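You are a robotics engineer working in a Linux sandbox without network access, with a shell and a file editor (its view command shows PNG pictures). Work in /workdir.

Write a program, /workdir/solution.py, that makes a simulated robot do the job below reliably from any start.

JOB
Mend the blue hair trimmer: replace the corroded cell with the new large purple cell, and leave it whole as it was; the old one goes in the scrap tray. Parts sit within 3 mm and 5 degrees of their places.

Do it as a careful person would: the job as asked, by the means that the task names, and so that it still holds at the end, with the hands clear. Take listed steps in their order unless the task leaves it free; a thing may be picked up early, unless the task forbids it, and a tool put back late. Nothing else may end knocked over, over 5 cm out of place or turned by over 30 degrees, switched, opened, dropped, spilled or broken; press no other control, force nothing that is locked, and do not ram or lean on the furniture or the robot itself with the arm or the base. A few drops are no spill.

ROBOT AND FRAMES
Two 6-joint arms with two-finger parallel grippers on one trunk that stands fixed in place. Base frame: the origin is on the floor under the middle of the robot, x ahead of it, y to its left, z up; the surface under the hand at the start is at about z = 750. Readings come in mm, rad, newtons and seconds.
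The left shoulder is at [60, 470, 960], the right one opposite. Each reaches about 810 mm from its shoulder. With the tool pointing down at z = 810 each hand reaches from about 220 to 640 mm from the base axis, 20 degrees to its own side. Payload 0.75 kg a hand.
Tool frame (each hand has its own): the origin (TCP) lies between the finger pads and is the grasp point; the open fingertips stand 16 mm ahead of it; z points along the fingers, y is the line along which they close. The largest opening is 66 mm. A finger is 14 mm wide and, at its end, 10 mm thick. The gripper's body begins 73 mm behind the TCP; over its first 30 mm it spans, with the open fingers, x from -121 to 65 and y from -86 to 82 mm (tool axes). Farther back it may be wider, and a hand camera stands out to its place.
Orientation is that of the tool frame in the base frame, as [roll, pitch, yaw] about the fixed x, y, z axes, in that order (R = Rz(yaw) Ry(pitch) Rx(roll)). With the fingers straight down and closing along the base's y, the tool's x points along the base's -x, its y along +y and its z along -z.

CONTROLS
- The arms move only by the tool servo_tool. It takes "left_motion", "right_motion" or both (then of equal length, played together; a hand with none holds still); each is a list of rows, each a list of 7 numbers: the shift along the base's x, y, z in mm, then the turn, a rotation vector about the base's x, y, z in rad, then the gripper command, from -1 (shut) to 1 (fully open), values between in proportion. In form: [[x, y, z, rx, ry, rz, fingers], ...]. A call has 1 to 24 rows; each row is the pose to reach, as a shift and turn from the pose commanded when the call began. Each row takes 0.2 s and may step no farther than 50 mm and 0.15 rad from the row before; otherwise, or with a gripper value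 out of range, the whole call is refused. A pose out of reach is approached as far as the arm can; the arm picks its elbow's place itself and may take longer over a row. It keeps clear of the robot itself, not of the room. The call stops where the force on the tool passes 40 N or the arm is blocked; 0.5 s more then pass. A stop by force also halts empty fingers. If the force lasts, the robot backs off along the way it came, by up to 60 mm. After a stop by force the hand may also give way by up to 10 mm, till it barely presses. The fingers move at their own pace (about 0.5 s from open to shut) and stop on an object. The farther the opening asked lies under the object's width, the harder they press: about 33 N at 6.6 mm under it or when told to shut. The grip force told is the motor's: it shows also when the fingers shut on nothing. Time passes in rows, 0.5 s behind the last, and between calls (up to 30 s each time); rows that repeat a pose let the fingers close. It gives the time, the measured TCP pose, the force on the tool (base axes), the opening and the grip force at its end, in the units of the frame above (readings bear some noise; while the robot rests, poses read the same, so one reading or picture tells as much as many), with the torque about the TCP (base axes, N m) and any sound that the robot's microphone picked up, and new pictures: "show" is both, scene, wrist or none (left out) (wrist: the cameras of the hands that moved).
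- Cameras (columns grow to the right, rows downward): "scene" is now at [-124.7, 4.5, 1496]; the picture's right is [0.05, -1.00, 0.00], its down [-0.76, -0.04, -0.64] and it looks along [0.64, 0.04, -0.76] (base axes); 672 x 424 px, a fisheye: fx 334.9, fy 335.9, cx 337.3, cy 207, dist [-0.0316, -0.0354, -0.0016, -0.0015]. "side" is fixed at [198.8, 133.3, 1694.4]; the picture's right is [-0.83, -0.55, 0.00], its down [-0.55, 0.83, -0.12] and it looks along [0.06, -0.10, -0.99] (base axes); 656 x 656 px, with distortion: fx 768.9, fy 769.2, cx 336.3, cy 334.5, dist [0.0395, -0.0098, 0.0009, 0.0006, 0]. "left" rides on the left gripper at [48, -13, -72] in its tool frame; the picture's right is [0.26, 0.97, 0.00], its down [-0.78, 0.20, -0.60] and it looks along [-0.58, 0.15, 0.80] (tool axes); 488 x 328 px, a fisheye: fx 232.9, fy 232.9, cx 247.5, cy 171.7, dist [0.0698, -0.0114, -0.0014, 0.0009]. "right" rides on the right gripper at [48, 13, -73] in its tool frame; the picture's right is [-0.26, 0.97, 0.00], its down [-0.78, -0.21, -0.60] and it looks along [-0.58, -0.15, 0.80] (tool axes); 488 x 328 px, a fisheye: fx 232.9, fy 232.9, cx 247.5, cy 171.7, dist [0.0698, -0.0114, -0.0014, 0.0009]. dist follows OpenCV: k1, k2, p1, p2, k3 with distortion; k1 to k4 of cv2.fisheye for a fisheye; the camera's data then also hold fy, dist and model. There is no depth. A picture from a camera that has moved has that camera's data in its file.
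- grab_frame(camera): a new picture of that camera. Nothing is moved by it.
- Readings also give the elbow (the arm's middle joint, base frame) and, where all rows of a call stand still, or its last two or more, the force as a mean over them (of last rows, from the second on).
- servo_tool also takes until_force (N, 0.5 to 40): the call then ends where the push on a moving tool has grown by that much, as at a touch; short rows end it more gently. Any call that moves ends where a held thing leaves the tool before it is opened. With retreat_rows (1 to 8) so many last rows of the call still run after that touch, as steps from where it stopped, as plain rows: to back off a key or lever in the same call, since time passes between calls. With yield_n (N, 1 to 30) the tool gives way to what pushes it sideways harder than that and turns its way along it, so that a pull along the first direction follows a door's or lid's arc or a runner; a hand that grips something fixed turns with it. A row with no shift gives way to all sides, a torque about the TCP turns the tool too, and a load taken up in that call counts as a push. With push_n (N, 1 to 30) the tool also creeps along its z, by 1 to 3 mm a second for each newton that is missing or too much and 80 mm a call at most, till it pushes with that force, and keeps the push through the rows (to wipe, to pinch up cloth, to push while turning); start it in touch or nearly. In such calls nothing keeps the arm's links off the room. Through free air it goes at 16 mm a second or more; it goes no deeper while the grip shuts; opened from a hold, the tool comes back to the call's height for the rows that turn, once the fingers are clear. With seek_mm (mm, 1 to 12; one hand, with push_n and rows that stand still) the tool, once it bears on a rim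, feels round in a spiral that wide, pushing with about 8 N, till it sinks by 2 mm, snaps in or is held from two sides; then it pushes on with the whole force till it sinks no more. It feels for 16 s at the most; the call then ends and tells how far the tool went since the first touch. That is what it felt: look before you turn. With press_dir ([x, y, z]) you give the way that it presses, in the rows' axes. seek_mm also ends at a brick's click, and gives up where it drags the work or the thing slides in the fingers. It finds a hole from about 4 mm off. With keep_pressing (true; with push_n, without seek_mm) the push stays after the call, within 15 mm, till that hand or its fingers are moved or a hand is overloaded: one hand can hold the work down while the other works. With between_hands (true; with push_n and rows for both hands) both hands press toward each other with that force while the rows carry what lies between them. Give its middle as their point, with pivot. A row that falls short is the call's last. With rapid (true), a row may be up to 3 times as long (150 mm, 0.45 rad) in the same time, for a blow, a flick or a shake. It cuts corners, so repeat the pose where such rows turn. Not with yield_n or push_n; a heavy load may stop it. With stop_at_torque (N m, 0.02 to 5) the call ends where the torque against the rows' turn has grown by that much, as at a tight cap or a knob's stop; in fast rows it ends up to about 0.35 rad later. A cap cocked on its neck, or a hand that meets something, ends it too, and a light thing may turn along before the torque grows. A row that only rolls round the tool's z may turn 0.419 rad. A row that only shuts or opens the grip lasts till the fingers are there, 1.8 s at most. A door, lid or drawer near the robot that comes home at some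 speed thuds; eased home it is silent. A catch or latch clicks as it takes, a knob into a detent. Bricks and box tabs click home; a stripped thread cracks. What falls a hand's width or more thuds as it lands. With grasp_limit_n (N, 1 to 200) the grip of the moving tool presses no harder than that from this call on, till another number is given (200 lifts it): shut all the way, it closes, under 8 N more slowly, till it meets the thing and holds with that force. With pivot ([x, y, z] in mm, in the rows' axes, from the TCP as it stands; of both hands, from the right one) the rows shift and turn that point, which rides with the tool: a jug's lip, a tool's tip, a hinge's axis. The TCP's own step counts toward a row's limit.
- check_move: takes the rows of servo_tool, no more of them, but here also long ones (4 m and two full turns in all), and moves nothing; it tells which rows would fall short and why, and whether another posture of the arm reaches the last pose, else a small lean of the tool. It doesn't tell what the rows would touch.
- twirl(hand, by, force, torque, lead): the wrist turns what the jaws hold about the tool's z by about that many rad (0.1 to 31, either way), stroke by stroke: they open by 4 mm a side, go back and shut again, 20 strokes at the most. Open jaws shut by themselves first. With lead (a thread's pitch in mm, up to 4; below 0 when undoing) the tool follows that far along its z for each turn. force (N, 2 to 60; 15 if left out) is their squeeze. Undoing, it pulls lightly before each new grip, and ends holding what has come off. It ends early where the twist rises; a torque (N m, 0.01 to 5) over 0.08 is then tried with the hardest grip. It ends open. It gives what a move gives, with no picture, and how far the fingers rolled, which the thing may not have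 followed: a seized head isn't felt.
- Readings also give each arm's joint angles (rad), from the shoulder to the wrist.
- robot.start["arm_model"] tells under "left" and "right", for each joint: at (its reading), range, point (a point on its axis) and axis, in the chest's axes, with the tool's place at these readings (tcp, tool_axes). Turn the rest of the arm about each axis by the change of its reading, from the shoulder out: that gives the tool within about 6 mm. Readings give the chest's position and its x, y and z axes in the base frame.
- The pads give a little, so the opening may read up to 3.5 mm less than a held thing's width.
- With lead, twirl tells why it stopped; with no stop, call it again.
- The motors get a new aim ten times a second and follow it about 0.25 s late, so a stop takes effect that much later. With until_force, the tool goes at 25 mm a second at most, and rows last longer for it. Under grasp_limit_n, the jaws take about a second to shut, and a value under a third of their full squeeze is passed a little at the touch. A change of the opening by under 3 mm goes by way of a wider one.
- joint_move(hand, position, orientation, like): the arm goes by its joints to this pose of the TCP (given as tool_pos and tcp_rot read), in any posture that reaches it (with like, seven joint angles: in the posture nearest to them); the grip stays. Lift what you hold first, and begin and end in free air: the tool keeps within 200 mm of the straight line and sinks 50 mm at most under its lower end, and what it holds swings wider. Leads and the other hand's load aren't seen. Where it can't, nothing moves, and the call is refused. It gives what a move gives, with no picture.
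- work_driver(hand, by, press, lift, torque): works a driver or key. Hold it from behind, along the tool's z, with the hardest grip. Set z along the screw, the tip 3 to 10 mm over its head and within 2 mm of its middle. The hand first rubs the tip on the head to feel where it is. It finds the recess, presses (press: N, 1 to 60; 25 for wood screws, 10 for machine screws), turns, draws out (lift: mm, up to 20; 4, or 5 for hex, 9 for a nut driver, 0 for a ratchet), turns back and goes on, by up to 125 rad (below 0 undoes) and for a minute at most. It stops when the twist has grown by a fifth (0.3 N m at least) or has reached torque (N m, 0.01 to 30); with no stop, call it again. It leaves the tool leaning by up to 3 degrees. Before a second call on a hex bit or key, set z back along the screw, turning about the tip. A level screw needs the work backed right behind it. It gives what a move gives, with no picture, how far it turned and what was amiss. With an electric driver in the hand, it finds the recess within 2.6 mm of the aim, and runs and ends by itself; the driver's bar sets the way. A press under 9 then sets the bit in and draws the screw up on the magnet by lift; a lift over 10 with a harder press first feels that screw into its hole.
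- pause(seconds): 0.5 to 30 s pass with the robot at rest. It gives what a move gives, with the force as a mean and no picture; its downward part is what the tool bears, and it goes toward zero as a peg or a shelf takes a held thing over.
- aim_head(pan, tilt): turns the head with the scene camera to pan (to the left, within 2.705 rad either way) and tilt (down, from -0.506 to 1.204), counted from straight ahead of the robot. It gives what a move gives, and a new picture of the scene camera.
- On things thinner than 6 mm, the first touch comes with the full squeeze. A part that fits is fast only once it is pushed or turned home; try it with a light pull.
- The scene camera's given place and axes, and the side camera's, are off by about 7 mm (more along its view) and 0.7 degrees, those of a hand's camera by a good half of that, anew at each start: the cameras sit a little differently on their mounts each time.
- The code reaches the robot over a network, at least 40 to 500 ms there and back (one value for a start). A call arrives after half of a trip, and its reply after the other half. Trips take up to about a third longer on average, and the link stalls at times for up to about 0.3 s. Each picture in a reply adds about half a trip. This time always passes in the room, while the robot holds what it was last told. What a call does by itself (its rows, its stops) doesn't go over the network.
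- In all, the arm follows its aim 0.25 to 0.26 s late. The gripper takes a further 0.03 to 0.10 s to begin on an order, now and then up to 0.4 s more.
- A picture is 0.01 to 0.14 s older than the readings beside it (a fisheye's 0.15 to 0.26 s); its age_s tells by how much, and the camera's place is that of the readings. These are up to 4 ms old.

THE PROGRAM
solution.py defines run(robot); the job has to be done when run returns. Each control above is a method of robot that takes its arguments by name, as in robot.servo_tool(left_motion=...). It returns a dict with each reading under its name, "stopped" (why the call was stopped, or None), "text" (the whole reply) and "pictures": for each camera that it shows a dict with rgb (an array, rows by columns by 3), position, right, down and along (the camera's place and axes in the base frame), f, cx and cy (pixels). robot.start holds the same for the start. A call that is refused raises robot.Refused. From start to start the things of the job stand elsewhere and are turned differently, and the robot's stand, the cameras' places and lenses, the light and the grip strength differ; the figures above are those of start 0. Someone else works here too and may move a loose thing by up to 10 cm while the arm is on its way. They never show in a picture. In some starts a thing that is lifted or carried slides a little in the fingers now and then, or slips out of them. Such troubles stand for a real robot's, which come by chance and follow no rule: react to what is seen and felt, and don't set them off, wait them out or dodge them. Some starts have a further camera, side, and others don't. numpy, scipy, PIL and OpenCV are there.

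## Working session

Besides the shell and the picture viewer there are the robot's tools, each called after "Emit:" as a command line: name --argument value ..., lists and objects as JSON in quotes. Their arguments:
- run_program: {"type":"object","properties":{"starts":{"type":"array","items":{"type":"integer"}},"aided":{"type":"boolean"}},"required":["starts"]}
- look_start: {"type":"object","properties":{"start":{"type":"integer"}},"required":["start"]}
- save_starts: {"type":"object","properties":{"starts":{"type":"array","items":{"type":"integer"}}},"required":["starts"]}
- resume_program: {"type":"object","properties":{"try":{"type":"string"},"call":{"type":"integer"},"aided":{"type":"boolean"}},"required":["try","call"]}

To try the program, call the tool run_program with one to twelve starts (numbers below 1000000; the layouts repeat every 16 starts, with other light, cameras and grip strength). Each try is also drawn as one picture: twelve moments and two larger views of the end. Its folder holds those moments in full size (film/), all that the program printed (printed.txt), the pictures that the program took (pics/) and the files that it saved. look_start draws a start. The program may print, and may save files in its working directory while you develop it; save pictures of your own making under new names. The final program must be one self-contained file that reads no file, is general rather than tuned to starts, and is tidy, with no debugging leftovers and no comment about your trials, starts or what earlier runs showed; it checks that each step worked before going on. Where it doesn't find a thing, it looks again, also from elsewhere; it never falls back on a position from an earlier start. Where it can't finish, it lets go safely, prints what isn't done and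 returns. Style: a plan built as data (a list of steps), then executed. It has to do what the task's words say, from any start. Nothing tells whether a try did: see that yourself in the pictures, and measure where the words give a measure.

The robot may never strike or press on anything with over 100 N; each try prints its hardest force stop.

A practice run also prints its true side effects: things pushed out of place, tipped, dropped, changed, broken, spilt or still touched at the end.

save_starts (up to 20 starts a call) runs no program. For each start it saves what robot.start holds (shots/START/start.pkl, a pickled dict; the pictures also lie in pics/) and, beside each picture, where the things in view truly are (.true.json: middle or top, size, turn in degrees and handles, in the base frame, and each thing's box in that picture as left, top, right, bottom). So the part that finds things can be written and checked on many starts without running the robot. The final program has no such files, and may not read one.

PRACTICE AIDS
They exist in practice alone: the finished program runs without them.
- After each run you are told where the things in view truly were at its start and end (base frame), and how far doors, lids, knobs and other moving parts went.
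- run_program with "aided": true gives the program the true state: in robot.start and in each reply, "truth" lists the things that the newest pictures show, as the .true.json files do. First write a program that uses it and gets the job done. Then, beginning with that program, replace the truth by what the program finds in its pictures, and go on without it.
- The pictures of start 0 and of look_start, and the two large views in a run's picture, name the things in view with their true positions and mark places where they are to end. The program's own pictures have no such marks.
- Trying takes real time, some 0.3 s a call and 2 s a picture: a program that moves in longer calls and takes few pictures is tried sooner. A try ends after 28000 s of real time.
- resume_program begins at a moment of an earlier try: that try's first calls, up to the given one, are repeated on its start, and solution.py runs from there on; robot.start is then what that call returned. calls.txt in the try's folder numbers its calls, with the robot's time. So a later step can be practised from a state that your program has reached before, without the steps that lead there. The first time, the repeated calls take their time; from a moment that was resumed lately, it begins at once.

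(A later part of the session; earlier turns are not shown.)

```bash
cd /workdir && cat dev.py && cat g.sh && cat src/f_belief.py
```

```text
import glob,pickle,sys,os,traceback,time
for _f in sorted(glob.glob('/workdir/src/*.py')): exec(compile(open(_f).read(),_f,'exec'),globals())
job_run=run
np.set_printoptions(precision=1,suppress=True,linewidth=190)
def _slim(r):
    if not r.get('pictures'): return r
    return {**r,'pictures':{c:{**p,'rgb':p['rgb'].astype(np.uint8)} for c,p in r['pictures'].items()}}
class Proxy:
    def __init__(s,r): s._r=r; s.start=r.start; s.Refused=r.Refused; s.log=[]; s.last=r.start
    def __getattr__(s,n):
        def f(**k):
            r=getattr(s._r,n)(**k); s.log.append((n,k,r))
            if 't' in r: s.last=r
            if r.get('heard') or r.get('stopped') or 'out of reach' in r['text']:
                print(f'[{len(s.log)}] !! t={r.get("t")}',[x for x in r['text'].split('\n') if not x.startswith(('left_','right_','t:','chest','head')) and 'joints allow' not in x])
            return r
        return f
    def truth(s,name):
        for r in [l[2] for l in s.log[::-1]]+[s.start]:
            for t in r.get('truth') or []:
                if t['name']==name and 'centre' in t: return t
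def tell(rig,arm,tag='',target=None):
    r=rig.reply; n=len(rig.robot.log)
    if tag=='plan':
        g=target.grasp; print(f"[{n}] plan {arm.side[0]} cost {target.cost:.1f} grasp {g.frame[:3,3]} axis {g.frame[:3,2]*10} roll {g.roll} goal {target.goal[:3,3]} {np.degrees(yaw_of(target.goal)):.0f}"); return
    e=difference(target,arm.pose); T=getattr(rig,'frame',None)
    ax=rotation(UP*(yaw_of(target)+math.pi))
    print(f"[{n}] {tag} {arm.side[0]} t={r['t']} e={e[:3]@ax} {np.degrees(e[3:])@ax} F={np.array(arm.reading('force'))@ax} w={arm.width} m={arm.margin(arm.pose):.2f}")
Rig.tell=tell
def harness(fn):
    def run(robot):
        px=Proxy(robot); old=sys.stdout; sys.stdout=open('out.txt','w',buffering=1); err=None; t0=time.time()
        try: fn(px)
        except Exception: err=traceback.format_exc(); print(err)
        print('END calls',len(px.log),'t',px.last['t'],'real',round(time.time()-t0),'cpu',round(time.process_time()))
        sys.stdout=old
        pickle.dump((px.start,px.log),open('log.pkl','wb')); pickle.dump(NOTES,open('notes.pkl','wb'))
        L=open('out.txt').read().split('\n')
        print('\n'.join(f'{k}'+(f' x{n}' if n>1 else '') for k,g in itertools.groupby(l[:110] for l in L if l.startswith(('Trouble','Done','Not done','END'))) for n in [len(list(g))]))
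        if err: print(err[-700:])
    return run
def overlay(v,feats,seen,s=2,im=None,gamma=0.6):
    if im is None: im=cv2.resize((255*(v.rgb/255)**gamma).astype(np.uint8),None,fx=s,fy=s,interpolation=cv2.INTER_CUBIC)
    P,N,T=edge_points(v,feats,seen)
    if len(P)==0: return im
    px=v.project(transform(seen,P)); o,w=match_edges(v,px,N,T,2.5)
    for p,oo,ww in zip(px,o,w):
        q=np.round(((p+.5)*s-.5)).astype(int); im[max(q[1],0):q[1]+2,max(q[0],0):q[0]+2]=(0,255,0) if ww>.2 and abs(oo)<1.2 else (255,0,0)
    return im
NOTES=[]
def shape_name(t): return 'closed' if t.shape is CLOSED else 'loaded' if t.shape is LOADED else 'empty' if t.shape is EMPTY else t.name.split()[0]
def _note(rig,arm,view,thing,res):
    seen,share,count=res[:3]; nm=shape_name(thing)
    n=len(rig.robot.log); f=view.pose@seen
    if thing is arm.load:
        d=difference(np.eye(4),inverse(arm.held)@arm.mount@seen); print(f'[{n}] held {arm.side[0]} {nm} {share:.2f}/{count} d={d[:3]} {np.degrees(d[3:])} w={arm.width}')
    else:
        d=difference(np.eye(4),inverse(thing.pose)@f); print(f'[{n}] see {arm.side[0]} {nm} {share:.2f}/{count} at {f[:3,3]} {np.degrees(yaw_of(f)):.1f} d={d[:3]} {np.degrees(d[3:])} err={arm.offset} {np.degrees(rotation_vector(arm.turn))}')
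    os.makedirs('ov',exist_ok=True); cv2.imwrite(f'ov/{n:03d}_{nm}.jpg',overlay(view,thing.shape.edges,seen)[...,::-1])
    NOTES.append(dict(n=n,hand=arm.side,name=nm,seen=seen,share=share,count=count,mount=arm.mount,vp=view.pose,hidden=np.packbits(view.hidden>0),held=thing is arm.load,prior=thing.pose))
Rig.note=_note
_attempt=Job.attempt
def attempt(job,step):
    robot=job.rig.robot; job.rig.robot=None; n=len(robot.log)
    shp=job.trimmer.shape; job.trimmer.shape=shape_name(job.trimmer)
    pickle.dump(job,open(f'ck_{step.__name__}.pkl','wb')); job.rig.robot=robot; job.trimmer.shape=shp
    print(f'STEP {step.__name__} log {n} t {job.rig.reply["t"]}')
    return _attempt(job,step)
Job.attempt=attempt
def resume(px,path,stepname):
    job=pickle.load(open(f'/workdir/runs/{path}/ck_{stepname}.pkl','rb')); job.rig.robot=px; job.rig.reply={**job.rig.reply,**px.start}
    job.trimmer.shape={'closed':CLOSED,'loaded':LOADED,'empty':EMPTY}[job.trimmer.shape]
    names=[s.__name__ for _,s in PLAN]
    for name,step in PLAN[names.index(stepname):]:
        if not job.attempt(step): job.attempt(Job.clear_hands); print('Not done',name); return
    print('Done')
def commands_at(path,n):
    start,log=pickle.load(open(f'/workdir/runs/{path}/log.pkl','rb'))
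    P=lambda r,s: pose(r[s+'_tool_pos'],Rotation.from_euler('xyz',r[s+'_tcp_rot']).as_matrix())
    c={s:P(start,s) for s in ('left','right')}; op={}
    for name,k,r in log[:n]:
        for s in c:
            if name=='servo_tool' and s+'_motion' in k: c[s]=moved(c[s],np.array(k[s+'_motion'][-1][:6])); op[s]=(k[s+'_motion'][-1][6]+1)*33
            if name=='joint_move' and k['hand']==s: c[s]=pose(k['position'],Rotation.from_euler('xyz',k['orientation']).as_matrix())
            if r.get('stopped'): c[s]=P(r,s)
    return c,op
def truth_line(px,tag,names=('purple','shell','cover')):
    r=px.grab_frame(camera='scene')
    print('Done',tag,[(t['name'][6:12],t['centre'],t.get('yaw'),t.get('tilt')) for t in r.get('truth',[]) if any(k in t['name'] for k in names) and 'centre' in t])
def tru(px,name):
    t=px.truth(name)
    return f"{[int(v) for v in t['centre']]} y{t.get('yaw')} t{t.get('tilt')}" if t else '?'
def drop(hand,way):
    w=hand.width; g=lambda o: float(np.clip(2*o/66-1,-1,1))
    rows=[[*map(float,way*k),0,0,0,g(o)] for k,o in ((1,0),(2,w+10),(3,w+10),(3,w+10),(3,w+10))]
    r=hand.rig.call('servo_tool',**{hand.side+'_motion':rows}); hand.command=shifted(hand.command,way*3)
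    if r['stopped']: hand.command=hand.read_pose
    load,hand.load=hand.load,None; hand.send([hand.command]*4); hand.load=load
def recover(job,step):
    for attempt in range(ATTEMPTS):
        try: job.clear_hands(); step(); return True
        except (Failure,job.rig.robot.Refused) as f: print(f'Trouble: {f}')
    return False
def flips():
    out=[]
    for end in (1,-1):
        for lean in (0.55,0.4):
            g=overturning_grasp(end,lean); out.append(g._replace(route=g.route[:23]))
    return out
def drill_cover(px,count=8,flip=(3,)):
    rng=np.random.default_rng(int(abs(px.start['left_tool_pos'][0]*1000))+SEED)
    job=Job(px); cover=job.cover; job.attempt(Job.survey); job.attempt(Job.take_cover_off)
    edge=2.5*ndimage.distance_transform_edt(job.bare)
    for i in range(count):
        for _ in range(100):
            off=flat_pose(rng.uniform(-60,60),rng.uniform(-50,50),rng.uniform(-0.4,0.4),0); a=rng.uniform(0,6.28); way=np.array([math.cos(a),math.sin(a),0])*12
            if at_points(edge,(job.trimmer.pose@off)[:3,3]+3*way)>70: break
        try:
            job.need(job.trimmer); goal=job.trimmer.pose@off
            if i in flip and not cover.seated:
                sp=[(c+(max(70-at_points(edge,p[:3,3]),0)),p) for c,p in job.spots(cover,cover.pose)[::3]]
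                tr=job.pick_up_for(cover,flips(),sp); tr.hand.put_down(tr.goal)
            else:
                if i%2==0:
                    side=rng.choice((1,-1)); way=way*0.1
                    if at_points(edge,transform(job.trimmer.pose,(0,side*70,0)))<25: side=-side
                    goal=job.trimmer.pose@pose((rng.uniform(-45,60),side*rng.uniform(16,24),-22))@turned(pose(),(-side*rng.uniform(0.45,0.7),0,0),(0,0,19))
                if cover.seated: job.pull_off(cover); hand=job.right
                else: hand=job.pick_up_for(cover,COVER_GRASPS,[(0,raised(goal,45*(i%2==0)))]).hand
                if i%2==0: hand.carry(raised(goal,70))
                hand.carry(raised(shifted(goal,-way*2.5),CARRY_HEIGHT)); drop(hand,way)
        except Failure as f: print('Trouble: drill',f)
        n=len(px.log); print(f'DROP {i} [{n}] off {off[:2,3]} -> {tru(px,"blue trimmer cover")} shell {tru(px,"large trimmer shell")}')
        ok=recover(job,lambda:job.lay_aside(cover))
        print(f'{"Done" if ok else "Not done"} {i} calls {len(px.log)-n} {tru(px,"blue trimmer cover")} seated {cover.seated}')
        if not ok: break
SEED=0
_tell=Rig.tell
def tell2(rig,arm,tag='',target=None):
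    if tag=='plan':
        g=target.grasp; kind='over' if len(g.route) else 'wide'
        print(f"[{len(rig.robot.log)}] plan {arm.side[0]} {kind} cost {target.cost:.1f} at {transform(g.frame,FINGERTIPS)} axis {g.frame[:3,2]*10} roll {g.roll} open {g.opening} goal {target.goal[:2,3]} {np.degrees(yaw_of(target.goal)):.0f}")
    else: _tell(rig,arm,tag,target)
Rig.tell=tell2
_study=Hand.study
def study(hand,thing):
    ok=_study(hand,thing); print(f'[{len(hand.rig.robot.log)}] STUDY {ok} {transform(thing.pose,thing.shape.middle)} rpy {np.degrees(Rotation.from_matrix(thing.pose[:3,:3]).as_euler("xyz"))} true {tru(hand.rig.robot,"blue trimmer cover")}'); return ok
Hand.study=study
def load_job(px,path,stepname):
    job=pickle.load(open(f'/workdir/runs/{path}/ck_{stepname}.pkl','rb')); job.rig.robot=px; job.rig.reply={**job.rig.reply,**px.start}
    job.trimmer.shape={'closed':CLOSED,'loaded':LOADED,'empty':EMPTY}[job.trimmer.shape]
    for t in (job.cover,):
        t.shape=COVER
    job.cover.fitting=COVER_FITTING; job.old_cell.fitting=job.new_cell.fitting=CELL_FITTING
    return job
def drill_fit(px,count=5):
    rng=np.random.default_rng(int(abs(px.start['left_tool_pos'][0]*1000))+SEED)
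    job=Job(px); cover=job.cover; job.attempt(Job.survey); job.attempt(Job.take_cover_off)
    sight=Hand.sight; OFF=[0,0]
    def s2(hand,target,places):
        sight(hand,target,places); target.pose=target.pose@pose((OFF[0],OFF[1],0)); OFF.append(hand)
    Hand.sight=s2
    for i,dy in enumerate(rng.permutation([-3.7,-3,3,3.7])[:count]):
        OFF[:]=[0,dy]; print('TRY',dy)
        try:
            job.lay_aside(cover); job.need(job.trimmer); job.set_in(cover); a=job.rig.snapped
            cover.fitting=COVER_FITTING._replace(press_points=COVER_FITTING.press_points[:1]); job.press_home(cover)
            h=OFF[-1]; print(f'Done fit {h.side[0]} cam {(inverse(h.held)@h.mount)[1,3]:.0f} dy {dy} n {len(OFF)-2} ->',"hand" if a else "tips" if job.rig.snapped else "NO")
        except Failure as f: print('Trouble: drill',f); job.clear_hands()
        if i<count-1 and not job.attempt(Job.take_cover_off): break
TRUE_NAME={'trimmer':'large trimmer shell','cover':'blue trimmer cover','new cell':'large purple cell','corroded cell':'corroded'}
def tru2(px,key):
    for r in [l[2] for l in px.log[::-1]]+[px.start]:
        for t in r.get('truth') or []:
            if key in t['name'] and 'centre' in t: return f"{[int(v) for v in t['centre']]} y{t.get('yaw')} t{t.get('tilt')}"
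def drill_slips(px,quota={'trimmer':1,'cover':0,'new cell':2,'corroded cell':1},chance=0.4,misfit=0):
    rng=np.random.default_rng(int(abs(px.start['left_tool_pos'][0]*1000))+SEED); quota=dict(quota)
    send=Hand.send
    def slip_send(hand,commands):
        t=hand.load
        if t and quota.get(t.name,0)>0 and len(commands)>=4 and rng.random()<chance:
            ks=[k for k in range(1,len(commands)-1) if transform(hand.pose@inverse(hand.read_pose)@commands[k]@hand.held,t.shape.hull)[:,2].min()>BENCH_Z+20]
            if ks:
                k=int(rng.choice(ks)); quota[t.name]-=1; send(hand,commands[:k]); w=hand.width; hand.load=None; hand.opening=min(w+10,66)
                try: Arm.send(hand,commands[k:k+2]+[commands[k+1]]*3)
                except Failure as f: print('x',f)
                hand.command=hand.read_pose if False else hand.command
                hand.opening=0
                try: Arm.send(hand,[hand.command]*3)
                except Failure as f: print('x',f)
                hand.load=t; px.grab_frame(camera=hand.side); px.grab_frame(camera='scene')
                print(f'Trouble: DROP {t.name} [{len(px.log)}] from {(hand.pose@hand.held)[:3,3]} -> {tru2(px,TRUE_NAME[t.name])}')
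                raise Failure('the held thing left the tool')
        send(hand,commands)
    Hand.send=slip_send
    if misfit:
        sight=Hand.sight; left=[4]; off=rng.choice((-1,1))*rng.uniform(3,5); offer=Job.offer
        def offer2(job,hand,part,aside):
            if part is job.cover and left[0]>0:
                left[0]-=1; aside=(0,off,0)
                if left[0]==3: left[0]=0; part.fitting=COVER_FITTING._replace(shifts=()); r=offer(job,hand,part,aside); return r
            return offer(job,hand,part,aside)
        Job.offer=offer2
        set_in=Job.set_in
        def set_in2(job,part):
            if part is job.cover: part.fitting=COVER_FITTING._replace(shifts=()) if left[0] else COVER_FITTING
            set_in(job,part)
        Job.set_in=set_in2
    job_run(px)
#!/bin/bash
grep -E "DROP|STUDY|plan|Trouble|Done|Not done|at grasp|gripped|reach|dragged|turned over|held|Error" runs/$1/out.txt | sed -n "/^DROP $2/,/one $3/p" | sed 's/ axis/ ax/; s/Trouble: /T:/; s/ (the readings.*//' | grep -v '!! .*stopped' | cut -c1-${4:-150}


# ---------------------------------------------------------------- where things are

class Thing:
    """A thing of the job. Its pose is None while it is held or sits in the trimmer."""

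    def __init__(self, belief, name, shape):
        self.belief, self.name, self.shape = belief, name, shape
        self.states = belief.extend(self, [1] * 6)
        self.pose = None
        self.askew = self.lost = False

    def correct(self, change):
        if self.pose is not None:
            self.pose = moved(self.pose, change)

    def put(self, frame, doubt=15.0):
        """Take the thing to lie at a pose, give or take so many mm; flat on the bench unless it is askew."""
        self.pose = frame if self.askew else flat_pose(*frame[:2, 3], yaw_of(frame), self.shape.rest_z)
        loose = float(self.askew)
        self.belief.forget(self.states, (doubt, doubt, 10 * loose, 0.1 * loose, 0.1 * loose, doubt * 0.005))


class Belief:
    """Kalman filter over the errors of the arms' readings and the poses of the things."""

    def __init__(self):
        self.covariance = np.zeros((0, 0))
        self.owners = []

    def extend(self, owner, spread):
        self.owners.append(owner)
        first = len(self.covariance)
        self.covariance = linalg.block_diag(self.covariance, np.diag(np.square(spread)))
        return np.arange(first, first + len(spread))

    def forget(self, states, spread):
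        self.covariance[states, :] = self.covariance[:, states] = 0
        self.loosen(states, spread)

    def loosen(self, states, spread):
        self.covariance[states, states] += np.square(spread)

    def tilt_doubt(self, owner):
        return math.sqrt(self.covariance[owner.states[3:5], owner.states[3:5]].max())

    def drift(self, arm):
        """The errors change with the arm's posture."""
        change = difference(arm.last_look, arm.read_pose)
        way, angle = norm(change[:3]), min(norm(change[3:]), 1.5)
        self.loosen(arm.states, [0.6 + 0.008 * way + 5 * angle] * 3 + [0.002 + 4e-5 * way + 0.025 * angle] * 3)
        arm.last_look = arm.read_pose

    def update(self, arm, thing, found, information, share):
        """Take in a pose at which an arm's camera has found a thing, making a share of the correction."""
        axes = linalg.block_diag(found[:3, :3], found[:3, :3])
        noise = np.linalg.inv(information / 2 + np.diag([1e-4] * 3 + [1.0] * 3))
        noise += np.diag(np.square(thing.shape.doubt))
        noise = axes @ noise @ axes.T
        slopes = np.zeros((6, len(self.covariance)))
        slopes[:, arm.states] = -np.eye(6)
        slopes[:3, arm.states[3:]] = np.cross(np.eye(3), found[:3, 3] - arm.pose[:3, 3])
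        slopes[:, thing.states] = np.eye(6)
        miss = difference(thing.pose, found)
        for states, spread in ((thing.states, (10, 10, 0, 0, 0, 0.1)), (arm.states, [5] * 3 + [0.03] * 3),
                               (None, None)):
            weight = np.linalg.inv(slopes @ self.covariance @ slopes.T + noise)
            if states is None or miss @ weight @ miss < 14:
                break
            self.loosen(states, spread)
        gain = self.covariance @ slopes.T @ weight
        self.covariance -= gain @ slopes @ self.covariance
        self.covariance = (self.covariance + self.covariance.T) / 2
        change = share * gain @ miss
        for owner in self.owners:
            owner.correct(change[owner.states])
```

```bash
cd /workdir && grep -nE "DROP|STUDY|plan|Trouble|Done|Not done|at grasp|gripped|!!|dragged|STEP|pull|lower" runs/043_start60/out.txt | sed -n '/DROP corroded/,$p' | cut -c1-190 | head -70
```

```text
57:Trouble: DROP corroded cell [133] from [334.5  26.2 805.7] -> [330, 28, 768] y-99.0 t4
58:Trouble: the held thing left the tool
60:[148] plan r wide cost 13.0 at [-8.  0. -4.] axis [-4.3  0.  -9. ] roll 0 open 32 goal [ 382.5 -130. ] 90
64:[165] at grasp r t=329.1 e=[-1.4  0.4  1.8] [ 0.1  0.2 -0.1] F=[-1.   1.2 12.6] w=31.9 m=0.28
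65:[166] !! t=330.7 ['heard: snap']
66:[166] gripped r t=330.7 e=[ 1.7  1.9 -3.1] [ 0.2 -0.2 -0.2] F=[-2.5  1.2  9.2] w=16.4 m=0.27
70:[174] lower 14 r t=350.8 e=[ 1.7  0.1 15.3] [-0.3 -0.5 -0.1] F=[-3.8  4.3  4.4] w=16.4 m=0.28
71:[175] lower 7 r t=352.2 e=[ 2.7 -2.4 12.5] [-0.3 -0.4  0. ] F=[-0.2  2.3 11.2] w=16.4 m=0.26
72:Trouble: something is in the way of the corroded cell
73:[178] plan r wide cost 4.5 at [-8.2 -0.4 -3.6] axis [-4.5  0.  -8.9] roll 0 open 32 goal [ 482.6 -250.8] 100
75:[181] lower 14 r t=362.9 e=[ 0.5  0.3 14.8] [-0.1 -0.4 -0.2] F=[ 1.4 -3.  -4. ] w=16.4 m=0.42
76:[182] lower 7 r t=364.1 e=[-0.3 -1.1  6.4] [ 0.1 -0.2 -0. ] F=[-1.3  4.   1.3] w=16.4 m=0.40
77:[183] lower 3 r t=365.3 e=[-0.2 -1.8  4.4] [-0.2  0.1  0.1] F=[ 0.5 -1.   6.1] w=16.4 m=0.39
78:[184] lower -1 r t=366.5 e=[-0.2 -2.   4.1] [-0.3  0.  -0. ] F=[-0.3  1.3 12.9] w=16.4 m=0.39
80:Trouble: the corroded cell isn't where it was
83:[201] plan r wide cost 0.0 at [-4.8  0.  -4. ] axis [ 2.5 -0.  -9.7] roll 0 open 32 goal [ 383.7 -127.4] 91
85:Trouble: the corroded cell isn't where it was
87:[209] plan r wide cost 0.0 at [-4.8  0.  -4. ] axis [ 2.5 -0.  -9.7] roll 0 open 32 goal [ 383.7 -127.4] 91
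89:Trouble: the corroded cell isn't where it was
91:[217] plan r wide cost 0.0 at [-4.8  0.  -4. ] axis [ 2.5 -0.  -9.7] roll 0 open 32 goal [ 383.7 -127.4] 91
93:Trouble: the corroded cell isn't where it was
95:[225] plan r wide cost 7.3 at [-8.  0. -4.] axis [-2.5  0.  -9.7] roll 0 open 32 goal [ 383.7 -127.4] -89
97:Trouble: the corroded cell isn't where it was
99:[232] plan r wide cost 0.4 at [-8.  0. -4.] axis [-2.5  0.  -9.7] roll 0 open 32 goal [ 383.7 -127.4] -89
101:Trouble: the corroded cell isn't where it was
103:[239] plan r wide cost 0.0 at [-8.  0. -4.] axis [-2.5  0.  -9.7] roll 0 open 32 goal [ 383.7 -127.4] -89
105:Trouble: the corroded cell isn't where it was
106:STEP clear_hands log 241 t 552.1
107:Not done: put the corroded cell in the scrap tray; fit the new cell; put the cover back on; put the trimmer back where it lay; take the hands clear
```

```bash
cd /workdir && cat src/e_shapes.py
```

```text
# ---------------------------------------------------------------- shapes (mm)
# The trimmer's frame lies on the bench under its middle, x toward the tail; the cover shares it.
# A cell's frame is at its middle, with the white plus end toward -x.

DARKER = (-0.33, -0.33, -0.33)
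BRIGHTER = (0.33, 0.33, 0.33)
LESS_RED = (-0.7, -0.3, 0.0)
MORE_RED = (0.7, 0.3, 0.0)
BLUER = (-0.9, 0.0, 0.55)
BODY_HALF_WIDTH = CubicSpline((-59.5, -30, 0, 30, 60, 90), (21.2, 22.57, 22.36, 22.25, 21.1, 19.2))
RIM_Z = 11.5
CELL_SEAT = pose((52.3, 0, 13))


# edges: what is fitted to a picture; hull: points round the thing; rest_z: its frame's height on the
# bench; body: (colour, from x, to x, half width, height) of the patch that it is sought by; mark: the
# like of a patch that tells its ends apart; doubt: how well a fit can tell its three shifts and three turns.
class Shape(namedtuple("Shape", "edges hull rest_z body mark doubt")):
    @property
    def colour(self):
        return self.body[0]

    @property
    def round(self):
        return self.colour in ("pink", "purple")

    @property
    def middle(self):
        return (self.hull.min(0) + self.hull.max(0)) / 2


def body_outline(inset):
    corner, radius = np.linspace(math.pi / 2, 0, 7), 8 - inset
    x = np.r_[np.linspace(-59.5, 83.5, 14), 85.5 + radius * np.cos(corner)]
    return np.c_[x, BODY_HALF_WIDTH(x) - 8 + radius * np.r_[np.ones(14), np.sin(corner)]]


def nose_outline(inset):
    corner, radius = np.linspace(0, math.pi / 2, 7), 8.2 - inset
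    x = np.r_[-82.3 - radius * np.cos(corner), -59.5]
    return np.c_[x, np.interp(x, (-88, -59.5), (19.3, 21.7)) - 8.2 + radius * np.r_[np.sin(corner), 1]]


def rounded(side_z, face_z):
    """(height, inset) pairs of a rounded edge between a side and the top or bottom face."""
    return [(side_z + (face_z - side_z) * math.sin(angle), abs(face_z - side_z) * (1 - math.cos(angle)))
            for angle in np.linspace(0, math.pi / 2, 6)]


def housing(outline, levels):
    half = np.array([(x, y, z) for z, inset in levels for x, y in outline(inset)])
    return np.vstack([half, half * (1, -1, 1)])


def patch(first, last, half_width, z, radius=0.5):
    """A closed clockwise line round a level rectangle with rounded corners."""
    angles = np.linspace(0, math.pi / 2, 6)
    x, y = (last - first) / 2 - radius * (1 - np.sin(angles)), half_width - radius * (1 - np.cos(angles))
    x, y = np.r_[x, x[::-1], -x, -x[::-1], x[0]], np.r_[y, -y[::-1], -y, y[::-1], y[0]]
    return np.c_[x + (first + last) / 2, y, np.full(len(x), z)]


def cylinder(first, last, radius, z=0.0, flat=0.0):
    angles = np.linspace(0, 2 * math.pi, 33)
    y = radius * np.cos(angles) + flat * np.sign(np.cos(angles))
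    return np.vstack([np.c_[np.full(33, x), y, z + radius * np.sin(angles)] for x in (first, last)])


def ring(x, radius, z, tint):
    points = cylinder(x, x, radius, z)[:33][::-1]
    return Seam(points, points - (x, 0, z), tint)


NOSE = housing(nose_outline, rounded(5, 0) + rounded(22.3, 26))
BUTTON = Seam(patch(-7.6, 12.8, 6.6, 29.2, 6.3), UP, MORE_RED)


def closed_trimmer():
    body = housing(body_outline, rounded(5, 0) + rounded(23, 27))
    edges = [Solid(body, LESS_RED, [Solid(NOSE + (1.5, 0, 0))]),
             Solid(NOSE, None, [Solid(body - (1.5, 0, 0))]),
             Seam([(-59.5, -17.5, 27), (-59.5, 17.5, 27)], UP, LESS_RED), BUTTON]
    x = np.linspace(-58, 84, 15)
    for side in (1, -1):
        line = np.c_[x, side * BODY_HALF_WIDTH(x), np.full(15, RIM_Z)]
        edges.append(Seam(line[::side], (0, side, 0), (-0.3, 0, 1.0)))
    return Shape(edges, np.vstack([body, NOSE]), BENCH_Z,
                 ("blue", -59, 93, 20, 23), ("grey", -88, -63, 17), (0.3, 0.3, 0.5, 0.02, 0.008, 0.005))


def loose_cover():
    body = housing(body_outline, [(RIM_Z, 0)] + rounded(23, 27))
    return Shape([Solid(body, BLUER), BUTTON], body, BENCH_Z - 9.7,
                 ("blue", -59, 93, 20, 23), ("white", -6, 11, 5), (0.3, 0.3, 0.6, 0.03, 0.008, 0.005))


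def open_trimmer(loaded):
    body = housing(body_outline, rounded(5, 0) + [(RIM_Z, -0.2)])
    nose = Solid(NOSE, None, [Solid(body - (1.5, 0, 0))])
    motor = Solid(cylinder(-47.5, -10.9, 10.6, 11.5, 3.8), BRIGHTER, [nose])
    cell = [Solid(cylinder(19.8, 84.7, 9.5, 13), (0.6, 0, 0.3))] if loaded else []
    contact = Solid(np.vstack([patch(14.6, 18.1, 7.1, z) for z in (8, 17.3)]), (1.0, -0.5, -0.5), [motor] + cell)
    side = np.c_[body_outline(1.8), np.full(21, RIM_Z)]
    edges = [nose, motor, contact,
             Solid(body, DARKER, [Solid(NOSE + (1.5, 0, 0)), motor] + cell),
             Seam(np.vstack([side, side[::-1] * (1, -1, 1)]), UP, DARKER, [motor, nose] + cell),
             Seam(patch(-7.9, 12.5, 14.3, 7.7), UP, (-0.5, 0, 1.0), [motor, contact] + cell),
             Seam(patch(-2.7, 7.3, 5, 15.2), UP, (0.6, 0.3, 0), [motor, contact])]
    if loaded:
        edges += cell + [ring(34.1, 9.5, 13, (0.5, -1.5, 0.5))]
    else:
        edges += [Seam(patch(33.4, 44.1, 5.8, 1.5), UP, BRIGHTER, [motor, contact]),
                  Seam(patch(44.1, 71.5, 4.5, 1.5), UP, DARKER, [motor, contact])]
    return Shape(edges, np.vstack([body, NOSE]), BENCH_Z,
                 ("black", -59, 92, 21, 11), ("blue", -8, 12, 13), (0.3, 0.3, 0.6, 0.04, 0.01, 0.005))


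def loose_cell(colour):
    sleeve = Solid(cylinder(-17.4, 32.5, 8.9), (0.7, -1.5, 0.8), [Solid(cylinder(-31.6, -16.4, 8.9))])
    cap = Solid(cylinder(-31.6, -17.4, 8.9), None, [Solid(cylinder(-18.4, 32.5, 8.9))])
    return Shape([sleeve, cap, ring(-17.4, 8.9, 0, (0, -1, 0))], cylinder(-32.5, 32.5, 9), BENCH_Z + 9,
                 (colour, -17, 32, 7.5, 2), ("white", -31, -19, 7), (0.3, 0.3, 0.8, 3.0, 0.03, 0.008))


def scrap_tray():
    walls = np.vstack([patch(-58, 58, 46, z, 8) for z in (0, 24)])
    return Shape([Solid(walls, (0.7, -1.0, -0.2))], walls, BENCH_Z,
                 ("red", -56, 56, 44, 15), None, (2, 2, 15, 0.1, 0.1, 0.03))


CLOSED, LOADED, EMPTY, COVER = closed_trimmer(), open_trimmer(True), open_trimmer(False), loose_cover()
# A cover on its back has a shape of its own, whose frame is turned over so that its z points up again.
UPTURN = turned(pose(), (math.pi, 0, 0), COVER.middle)
UPTURNED = COVER._replace(edges=[Solid(transform(UPTURN, COVER.hull), BLUER)], mark=None)


def tilt_of(shape, frame):
    """How far a shape at a pose is from lying level; a cell's roll doesn't count."""
    return math.asin(abs(frame[2, 0])) if shape.round else math.acos(min(frame[2, 2], 1))


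def finger_edges(width):
    """The fingertips' outline as the hand's camera sees it, in the tool frame."""
    edges = []
    for side in (1, -1):
        line = np.array([(14.8, 16.3, -15), (8.9, 0.5, 17), (-1.5, 0.5, 15.8), (-19.9, 5.6, -35)])
        line = ((line + (0, width / 2, 0)) * (1, side, 1))[::-side]
        for start, end in zip(line, line[1:]):
            trim = 1.2 * unit(end - start)
            edges.append(Seam([start + trim, end - trim], (0.5, 0, -0.85), DARKER))
    return edges


def finger_solids(width):
    tip = np.array([(14.8, 16.3, -15), (8.9, 0.5, 17), (-1.5, 0.5, 15.8), (-19.9, 5.6, -35),
                    (-30, 8, -62), (20, 6, -35), (24, 40, -45), (20, 40, -70)])
    return [Solid((tip + (0, width / 2, 0)) * (1, side, 1)) for side in (1, -1)]
```

```bash
cd /workdir && sed -n '/DROP corroded/,$p' runs/043_start62/out.txt | cut -c1-170 | head -60
```

```text
Trouble: DROP corroded cell [162] from [416.7 -33.4 806.2] -> [410, -37, 770] y-102.0 t13
Trouble: the held thing left the tool
[177] see r corroded 0.91/50 at [415.  -31.  774.1] -102.5 d=[-0.2 -2.8  9.1] [ 0.  -6.3  0.3] err=[ 5.   2.6 -0.4] [ 0.5  0.2 -0.3]
[177] plan r wide cost 9.0 at [-8.  0. -4.] axis [-2.5  0.  -9.7] roll -0.2 open 32 goal [ 435. -230.] -90
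[179] see r corroded 0.85/51 at [416.7 -31.2 774.8] -105.8 d=[-0.1  1.6  0.7] [ 0.   0.3 -3.2] err=[ 5.   2.6 -0.4] [ 0.5  0.2 -0.3]
[182] see r corroded 0.79/66 at [419.6 -28.8 779.6] -108.4 d=[-2.5  2.2  5.1] [-0.   6.9 -2.7] err=[ 5.   2.6 -0.4] [ 0.5  0.2 -0.3]
[190] see r corroded 0.74/69 at [414.8 -32.8 769.2] -102.1 d=[  5.5  -3.3 -10.2] [ -0.  -14.1   6.3] err=[ 5.   2.6 -0.4] [ 0.5  0.2 -0.3]
Trouble: row 1 steps farther than a row can; nothing moved
[199] see r corroded 0.88/49 at [414.7 -32.7 772.6] -101.8 d=[ 0.7 -0.1  3.3] [ 0.  -2.2  0.3] err=[ 5.   2.6 -0.4] [ 0.5  0.2 -0.3]
[202] see r corroded 0.95/38 at [414.6 -32.2 773. ] -102.2 d=[-0.4 -0.3  0.5] [-0.  -0.7 -0.3] err=[ 5.   2.6 -0.4] [ 0.5  0.2 -0.3]
[213] !! t=378.1 ['heard: snap']
[214] dragged r t=379.4 e=[-0.9 -3.9 -9.8] [ 0.1 -1.3  1.8] F=[-5.5 -0.4  8.5] w=0.0 m=0.49
Trouble: there was no room for the fingers round the corroded cell
[225] see r corroded 0.88/45 at [ 393.  -116.1  765.5] -100.8 d=[-5.4 -3.5 -6.3] [-0.2  7.   1.4] err=[ 5.   2.6 -0.4] [ 0.5  0.2 -0.3]
[225] plan r wide cost 0.0 at [-8.  0. -4.] axis [-2.5  0.  -9.7] roll 0 open 32 goal [ 435. -230.] -90
[227] see r corroded 0.89/57 at [ 393.1 -115.8  766.1] -101.8 d=[-0.3  0.1  7.1] [-0.  -0.3 -0.9] err=[ 5.   2.6 -0.4] [ 0.5  0.2 -0.3]
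[230] see r corroded 0.90/70 at [ 392.8 -115.4  758.8] -101.2 d=[-0.5 -0.3 -0.2] [-0.  -0.2  0.1] err=[ 4.9  2.5 -6.4] [0.5 0.2 0. ]
[234] see r corroded 0.68/66 at [ 394.  -115.6  757.9] -101.4 d=[-0.4  1.  -1.1] [-0.  -0.  -0.2] err=[ 5.2  2.  -6.2] [0.7 0.3 0. ]
[239] at grasp r t=420.9 e=[-2.4  1.4  3.7] [0.4 0.7 0. ] F=[ 0.6 -0.4  2.4] w=31.5 m=0.40
Trouble: the fingers don't get round the corroded cell
[246] plan r wide cost 1.0 at [-8.  0. -4.] axis [  0.   0. -10.] roll 0 open 32 goal [ 435. -230.] 90
[248] see r corroded 0.67/40 at [ 400.6 -116.4  760.2] -99.1 d=[-0.8  7.4  1.2] [ 0.  -0.6  2. ] err=[ 4.3  1.8 -5.4] [ 0.7 -0.3  0.2]
[251] see r corroded 0.68/55 at [ 392.7 -115.2  757.1] -101.0 d=[-0.4 -0.5 -1.9] [ 0.  -0.5  0.2] err=[-1.5  2.1 -6.5] [ 1.1  0.5 -1.7]
[258] see r corroded 0.63/63 at [ 395.3 -114.5  757.7] -99.8 d=[-1.6  1.9 -1.3] [ 0.  -0.1  1.4] err=[-0.7  1.4 -4.9] [ 1.4  1.  -1.8]
[261] at grasp r t=463.6 e=[ 2.4 -0.8  3.3] [-0.2 -0.5 -0.2] F=[-2.4  0.4 -0.4] w=31.6 m=0.42
Trouble: the fingers don't get round the corroded cell
[270] see r corroded 0.91/51 at [ 398.3 -110.   762.2] -101.0 d=[-6.6  3.9  3.2] [-0.  -0.4  0.2] err=[-2.9  0.2 -4. ] [ 2.  -0.4 -2.4]
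[273] see r corroded 0.70/28 at [ 395.8 -105.1  765.7] -100.7 d=[-10.9   0.5   6.7] [ 0.  -0.3  0.6] err=[-5.9 -3.9 -6.6] [ 1.   0.8 -2.6]
[283] dragged r t=502.9 e=[ 3.2  6.7 -3. ] [ 1.4 -1.1  0.2] F=[ 6.3 -1.2  5.3] w=0.0 m=0.47
Trouble: there was no room for the fingers round the corroded cell
[294] see r corroded 0.90/45 at [ 384.5 -173.3  761. ] -100.4 d=[-1.   2.1  2. ] [-0.   1.5  0.3] err=[-6.  -4.1 -8.2] [ 1.   0.7 -2.6]
[297] see r corroded 0.94/51 at [ 385.1 -175.3  759.6] -100.5 d=[1.9 1.  0.6] [-0.  -0.8 -0. ] err=[-6.  -4.1 -8.2] [ 1.   0.7 -2.6]
[300] see r corroded 0.00/33 at [ 384.4 -173.4  765.4] -99.6 d=[-0.1 -0.2  6.4] [0.  0.5 0.8] err=[-6.4 -2.8 -8.7] [ 1.3  0.8 -2.6]
Trouble: the corroded cell isn't where it was
[308] see r corroded 0.94/47 at [ 384.3 -171.5  760.6] -100.8 d=[-1.9 -0.7  1.6] [ 0.1  0.2 -0.4] err=[-6.4 -2.8 -8.7] [ 1.3  0.8 -2.6]
[308] plan r wide cost 8.1 at [-8.  0. -4.] axis [  0.   0. -10.] roll -0.2 open 25 goal [ 435. -230.] 90
[311] see r corroded 0.80/47 at [ 384.2 -174.4  757.1] -100.9 d=[ 2.9  0.5 -1.9] [-0.  -1.5 -0.1] err=[-6.4 -2.8 -8.7] [ 1.3  0.8 -2.6]
[314] see r corroded 0.78/63 at [ 384.  -173.   757.4] -100.2 d=[ 1.2 -0.  -1.6] [ 0.  -0.8  0.6] err=[-6.4 -1.3 -6.7] [ 2.   0.8 -2.4]
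[319] see r corroded 0.63/64 at [ 386.8 -171.5  760.4] -100.6 d=[-0.9  2.4  1.4] [ 0.  -0.8  0.1] err=[-6.1  0.5 -5.5] [ 1.1  0.8 -2.5]
[322] at grasp r t=584.6 e=[ 0.4 -2.3  3.4] [-0.2 -0.3 -0.4] F=[-0.5  0.4  1.1] w=24.8 m=0.46
Trouble: the fingers don't get round the corroded cell
[331] see r corroded 0.95/53 at [ 389.2 -170.1  761.4] -98.7 d=[-2.7  4.4  2.4] [ 0.  -0.3  2. ] err=[-8.7  0.  -6.1] [ 1.4 -0.7 -2.6]
[334] see r corroded 0.00/31 at [ 384.4 -171.8  765.8] -99.3 d=[-0.2  0.   6.8] [0.  0.2 1.5] err=[-11.3  -1.7  -7.9] [ 1.3  0.3 -3.6]
Trouble: the corroded cell isn't where it was
STEP clear_hands log 334 t 604.8
Not done: put the corroded cell in the scrap tray; fit the new cell; put the cover back on; put the trimmer back where it lay; take the hands clear
END calls 340 t 618.4 real 877 cpu 117
```

```bash
cd /workdir && sed -n '57,68p' runs/043_start60/out.txt | cut -c1-170; ls runs/043_start60/ov | tr '\n' ' '; echo; ls runs/043_start62/ov | tr '\n' ' '; cat mont.py
```

```text
Trouble: DROP corroded cell [133] from [334.5  26.2 805.7] -> [330, 28, 768] y-99.0 t4
Trouble: the held thing left the tool
[148] see l corroded 0.89/47 at [335.3  33.9 772.5] -98.5 d=[-5.9 -1.   7.5] [-0.1 -3.5 -1.1] err=[3.8 4.5 2.2] [-0.8  1.   3.6]
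[148] plan r wide cost 13.0 at [-8.  0. -4.] axis [-4.3  0.  -9. ] roll 0 open 32 goal [ 382.5 -130. ] 90
[152] see r corroded 0.82/49 at [331.2  26.8 772.3] -97.4 d=[ 7.6 -3.  -0.7] [-0.  -0.1  1.1] err=[ 4.2 -6.7 -0.6] [-0.8  0.2  3.3]
[155] see r corroded 0.86/71 at [331.9  27.4 769.8] -98.0 d=[-0.9  0.7 -2.4] [ 0.1  2.5 -0.6] err=[ 4.2 -6.7 -0.6] [-0.8  0.2  3.3]
[159] see r corroded 0.76/82 at [333.1  27.1 768.1] -97.6 d=[ 0.1  1.2 -1.7] [ 0.  -0.3  0.4] err=[ 4.2 -6.7 -0.6] [-0.8  0.2  3.3]
[165] at grasp r t=329.1 e=[-1.4  0.4  1.8] [ 0.1  0.2 -0.1] F=[-1.   1.2 12.6] w=31.9 m=0.28
[166] !! t=330.7 ['heard: snap']
[166] gripped r t=330.7 e=[ 1.7  1.9 -3.1] [ 0.2 -0.2 -0.2] F=[-2.5  1.2  9.2] w=16.4 m=0.27
[168] held r corroded 0.77/56 d=[ 0.1 -0.2 -1.1] [0.  0.1 0.4] w=16.4
[171] see r scrap 0.70/61 at [ 383.6 -125.1  745.6] 91.0 d=[ 4.9 -1.1 -4.4] [ 2.1 -3.   1. ] err=[ 4.2 -6.7 -0.6] [-0.8  0.2  3.3]
006_closed.jpg 009_closed.jpg 011_closed.jpg 019_closed.jpg 026_closed.jpg 028_closed.jpg 038_closed.jpg 041_closed.jpg 043_closed.jpg 047_closed.jpg 053_closed.jpg 055_closed.jpg 062_closed.jpg 078_cover.jpg 080_cover.jpg 098_cover.jpg 102_loaded.jpg 104_loaded.jpg 108_loaded.jpg 115_loaded.jpg 118_loaded.jpg 123_loaded.jpg 148_corroded.jpg 152_corroded.jpg 155_corroded.jpg 159_corroded.jpg 168_corroded.jpg 171_scrap.jpg 173_corroded.jpg 180_corroded.jpg 189_corroded.jpg 195_corroded.jpg 201_corroded.jpg 204_corroded.jpg 209_corroded.jpg 212_corroded.jpg 217_corroded.jpg 220_corroded.jpg 225_corroded.jpg 227_corroded.jpg 232_corroded.jpg 234_corroded.jpg 239_corroded.jpg 241_corroded.jpg 
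006_closed.jpg 008_closed.jpg 010_closed.jpg 016_closed.jpg 024_closed.jpg 026_closed.jpg 033_closed.jpg 062_cover.jpg 066_cover.jpg 068_cover.jpg 072_cover.jpg 095_cover.jpg 097_cover.jpg 099_cover.jpg 103_cover.jpg 109_cover.jpg 111_cover.jpg 121_cover.jpg 124_loaded.jpg 126_loaded.jpg 133_loaded.jpg 141_loaded.jpg 144_loaded.jpg 152_loaded.jpg 177_corroded.jpg 179_corroded.jpg 182_corroded.jpg 190_corroded.jpg 199_corroded.jpg 202_corroded.jpg 225_corroded.jpg 227_corroded.jpg 230_corroded.jpg 234_corroded.jpg 248_corroded.jpg 251_corroded.jpg 258_corroded.jpg 270_corroded.jpg 273_corroded.jpg 294_corroded.jpg 297_corroded.jpg 300_corroded.jpg 308_corroded.jpg 311_corroded.jpg 314_corroded.jpg 319_corroded.jpg 331_corroded.jpg 334_corroded.jpg import sys,cv2,numpy as np,glob,os
def mont(fs,out,cols=3,scale=1.0):
    ims=[]
    for f in fs:
        im=cv2.imread(f); im=cv2.resize(im,None,fx=scale,fy=scale,interpolation=cv2.INTER_CUBIC if scale>1 else cv2.INTER_AREA)
        cv2.putText(im,'/'.join(f.split('/')[-3::2]),(5,16),0,0.5,(0,255,0),1); ims.append(im)
    H=max(i.shape[0] for i in ims); W=max(i.shape[1] for i in ims)
    ims=[cv2.copyMakeBorder(i,0,H-i.shape[0],0,W-i.shape[1],0) for i in ims]
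    while len(ims)%cols: ims.append(ims[0]*0)
    cv2.imwrite(out,np.vstack([np.hstack(ims[i:i+cols]) for i in range(0,len(ims),cols)]))
if __name__=='__main__': mont(sys.argv[3:],'v/m.png',int(sys.argv[1]),float(sys.argv[2]))
```

```bash
cd /workdir && python mont.py 3 0.6 runs/043_start62/ov/{177,182,190}_corroded.jpg runs/043_start60/ov/{148,155,159}_corroded.jpg
```

```text
(no output)
```

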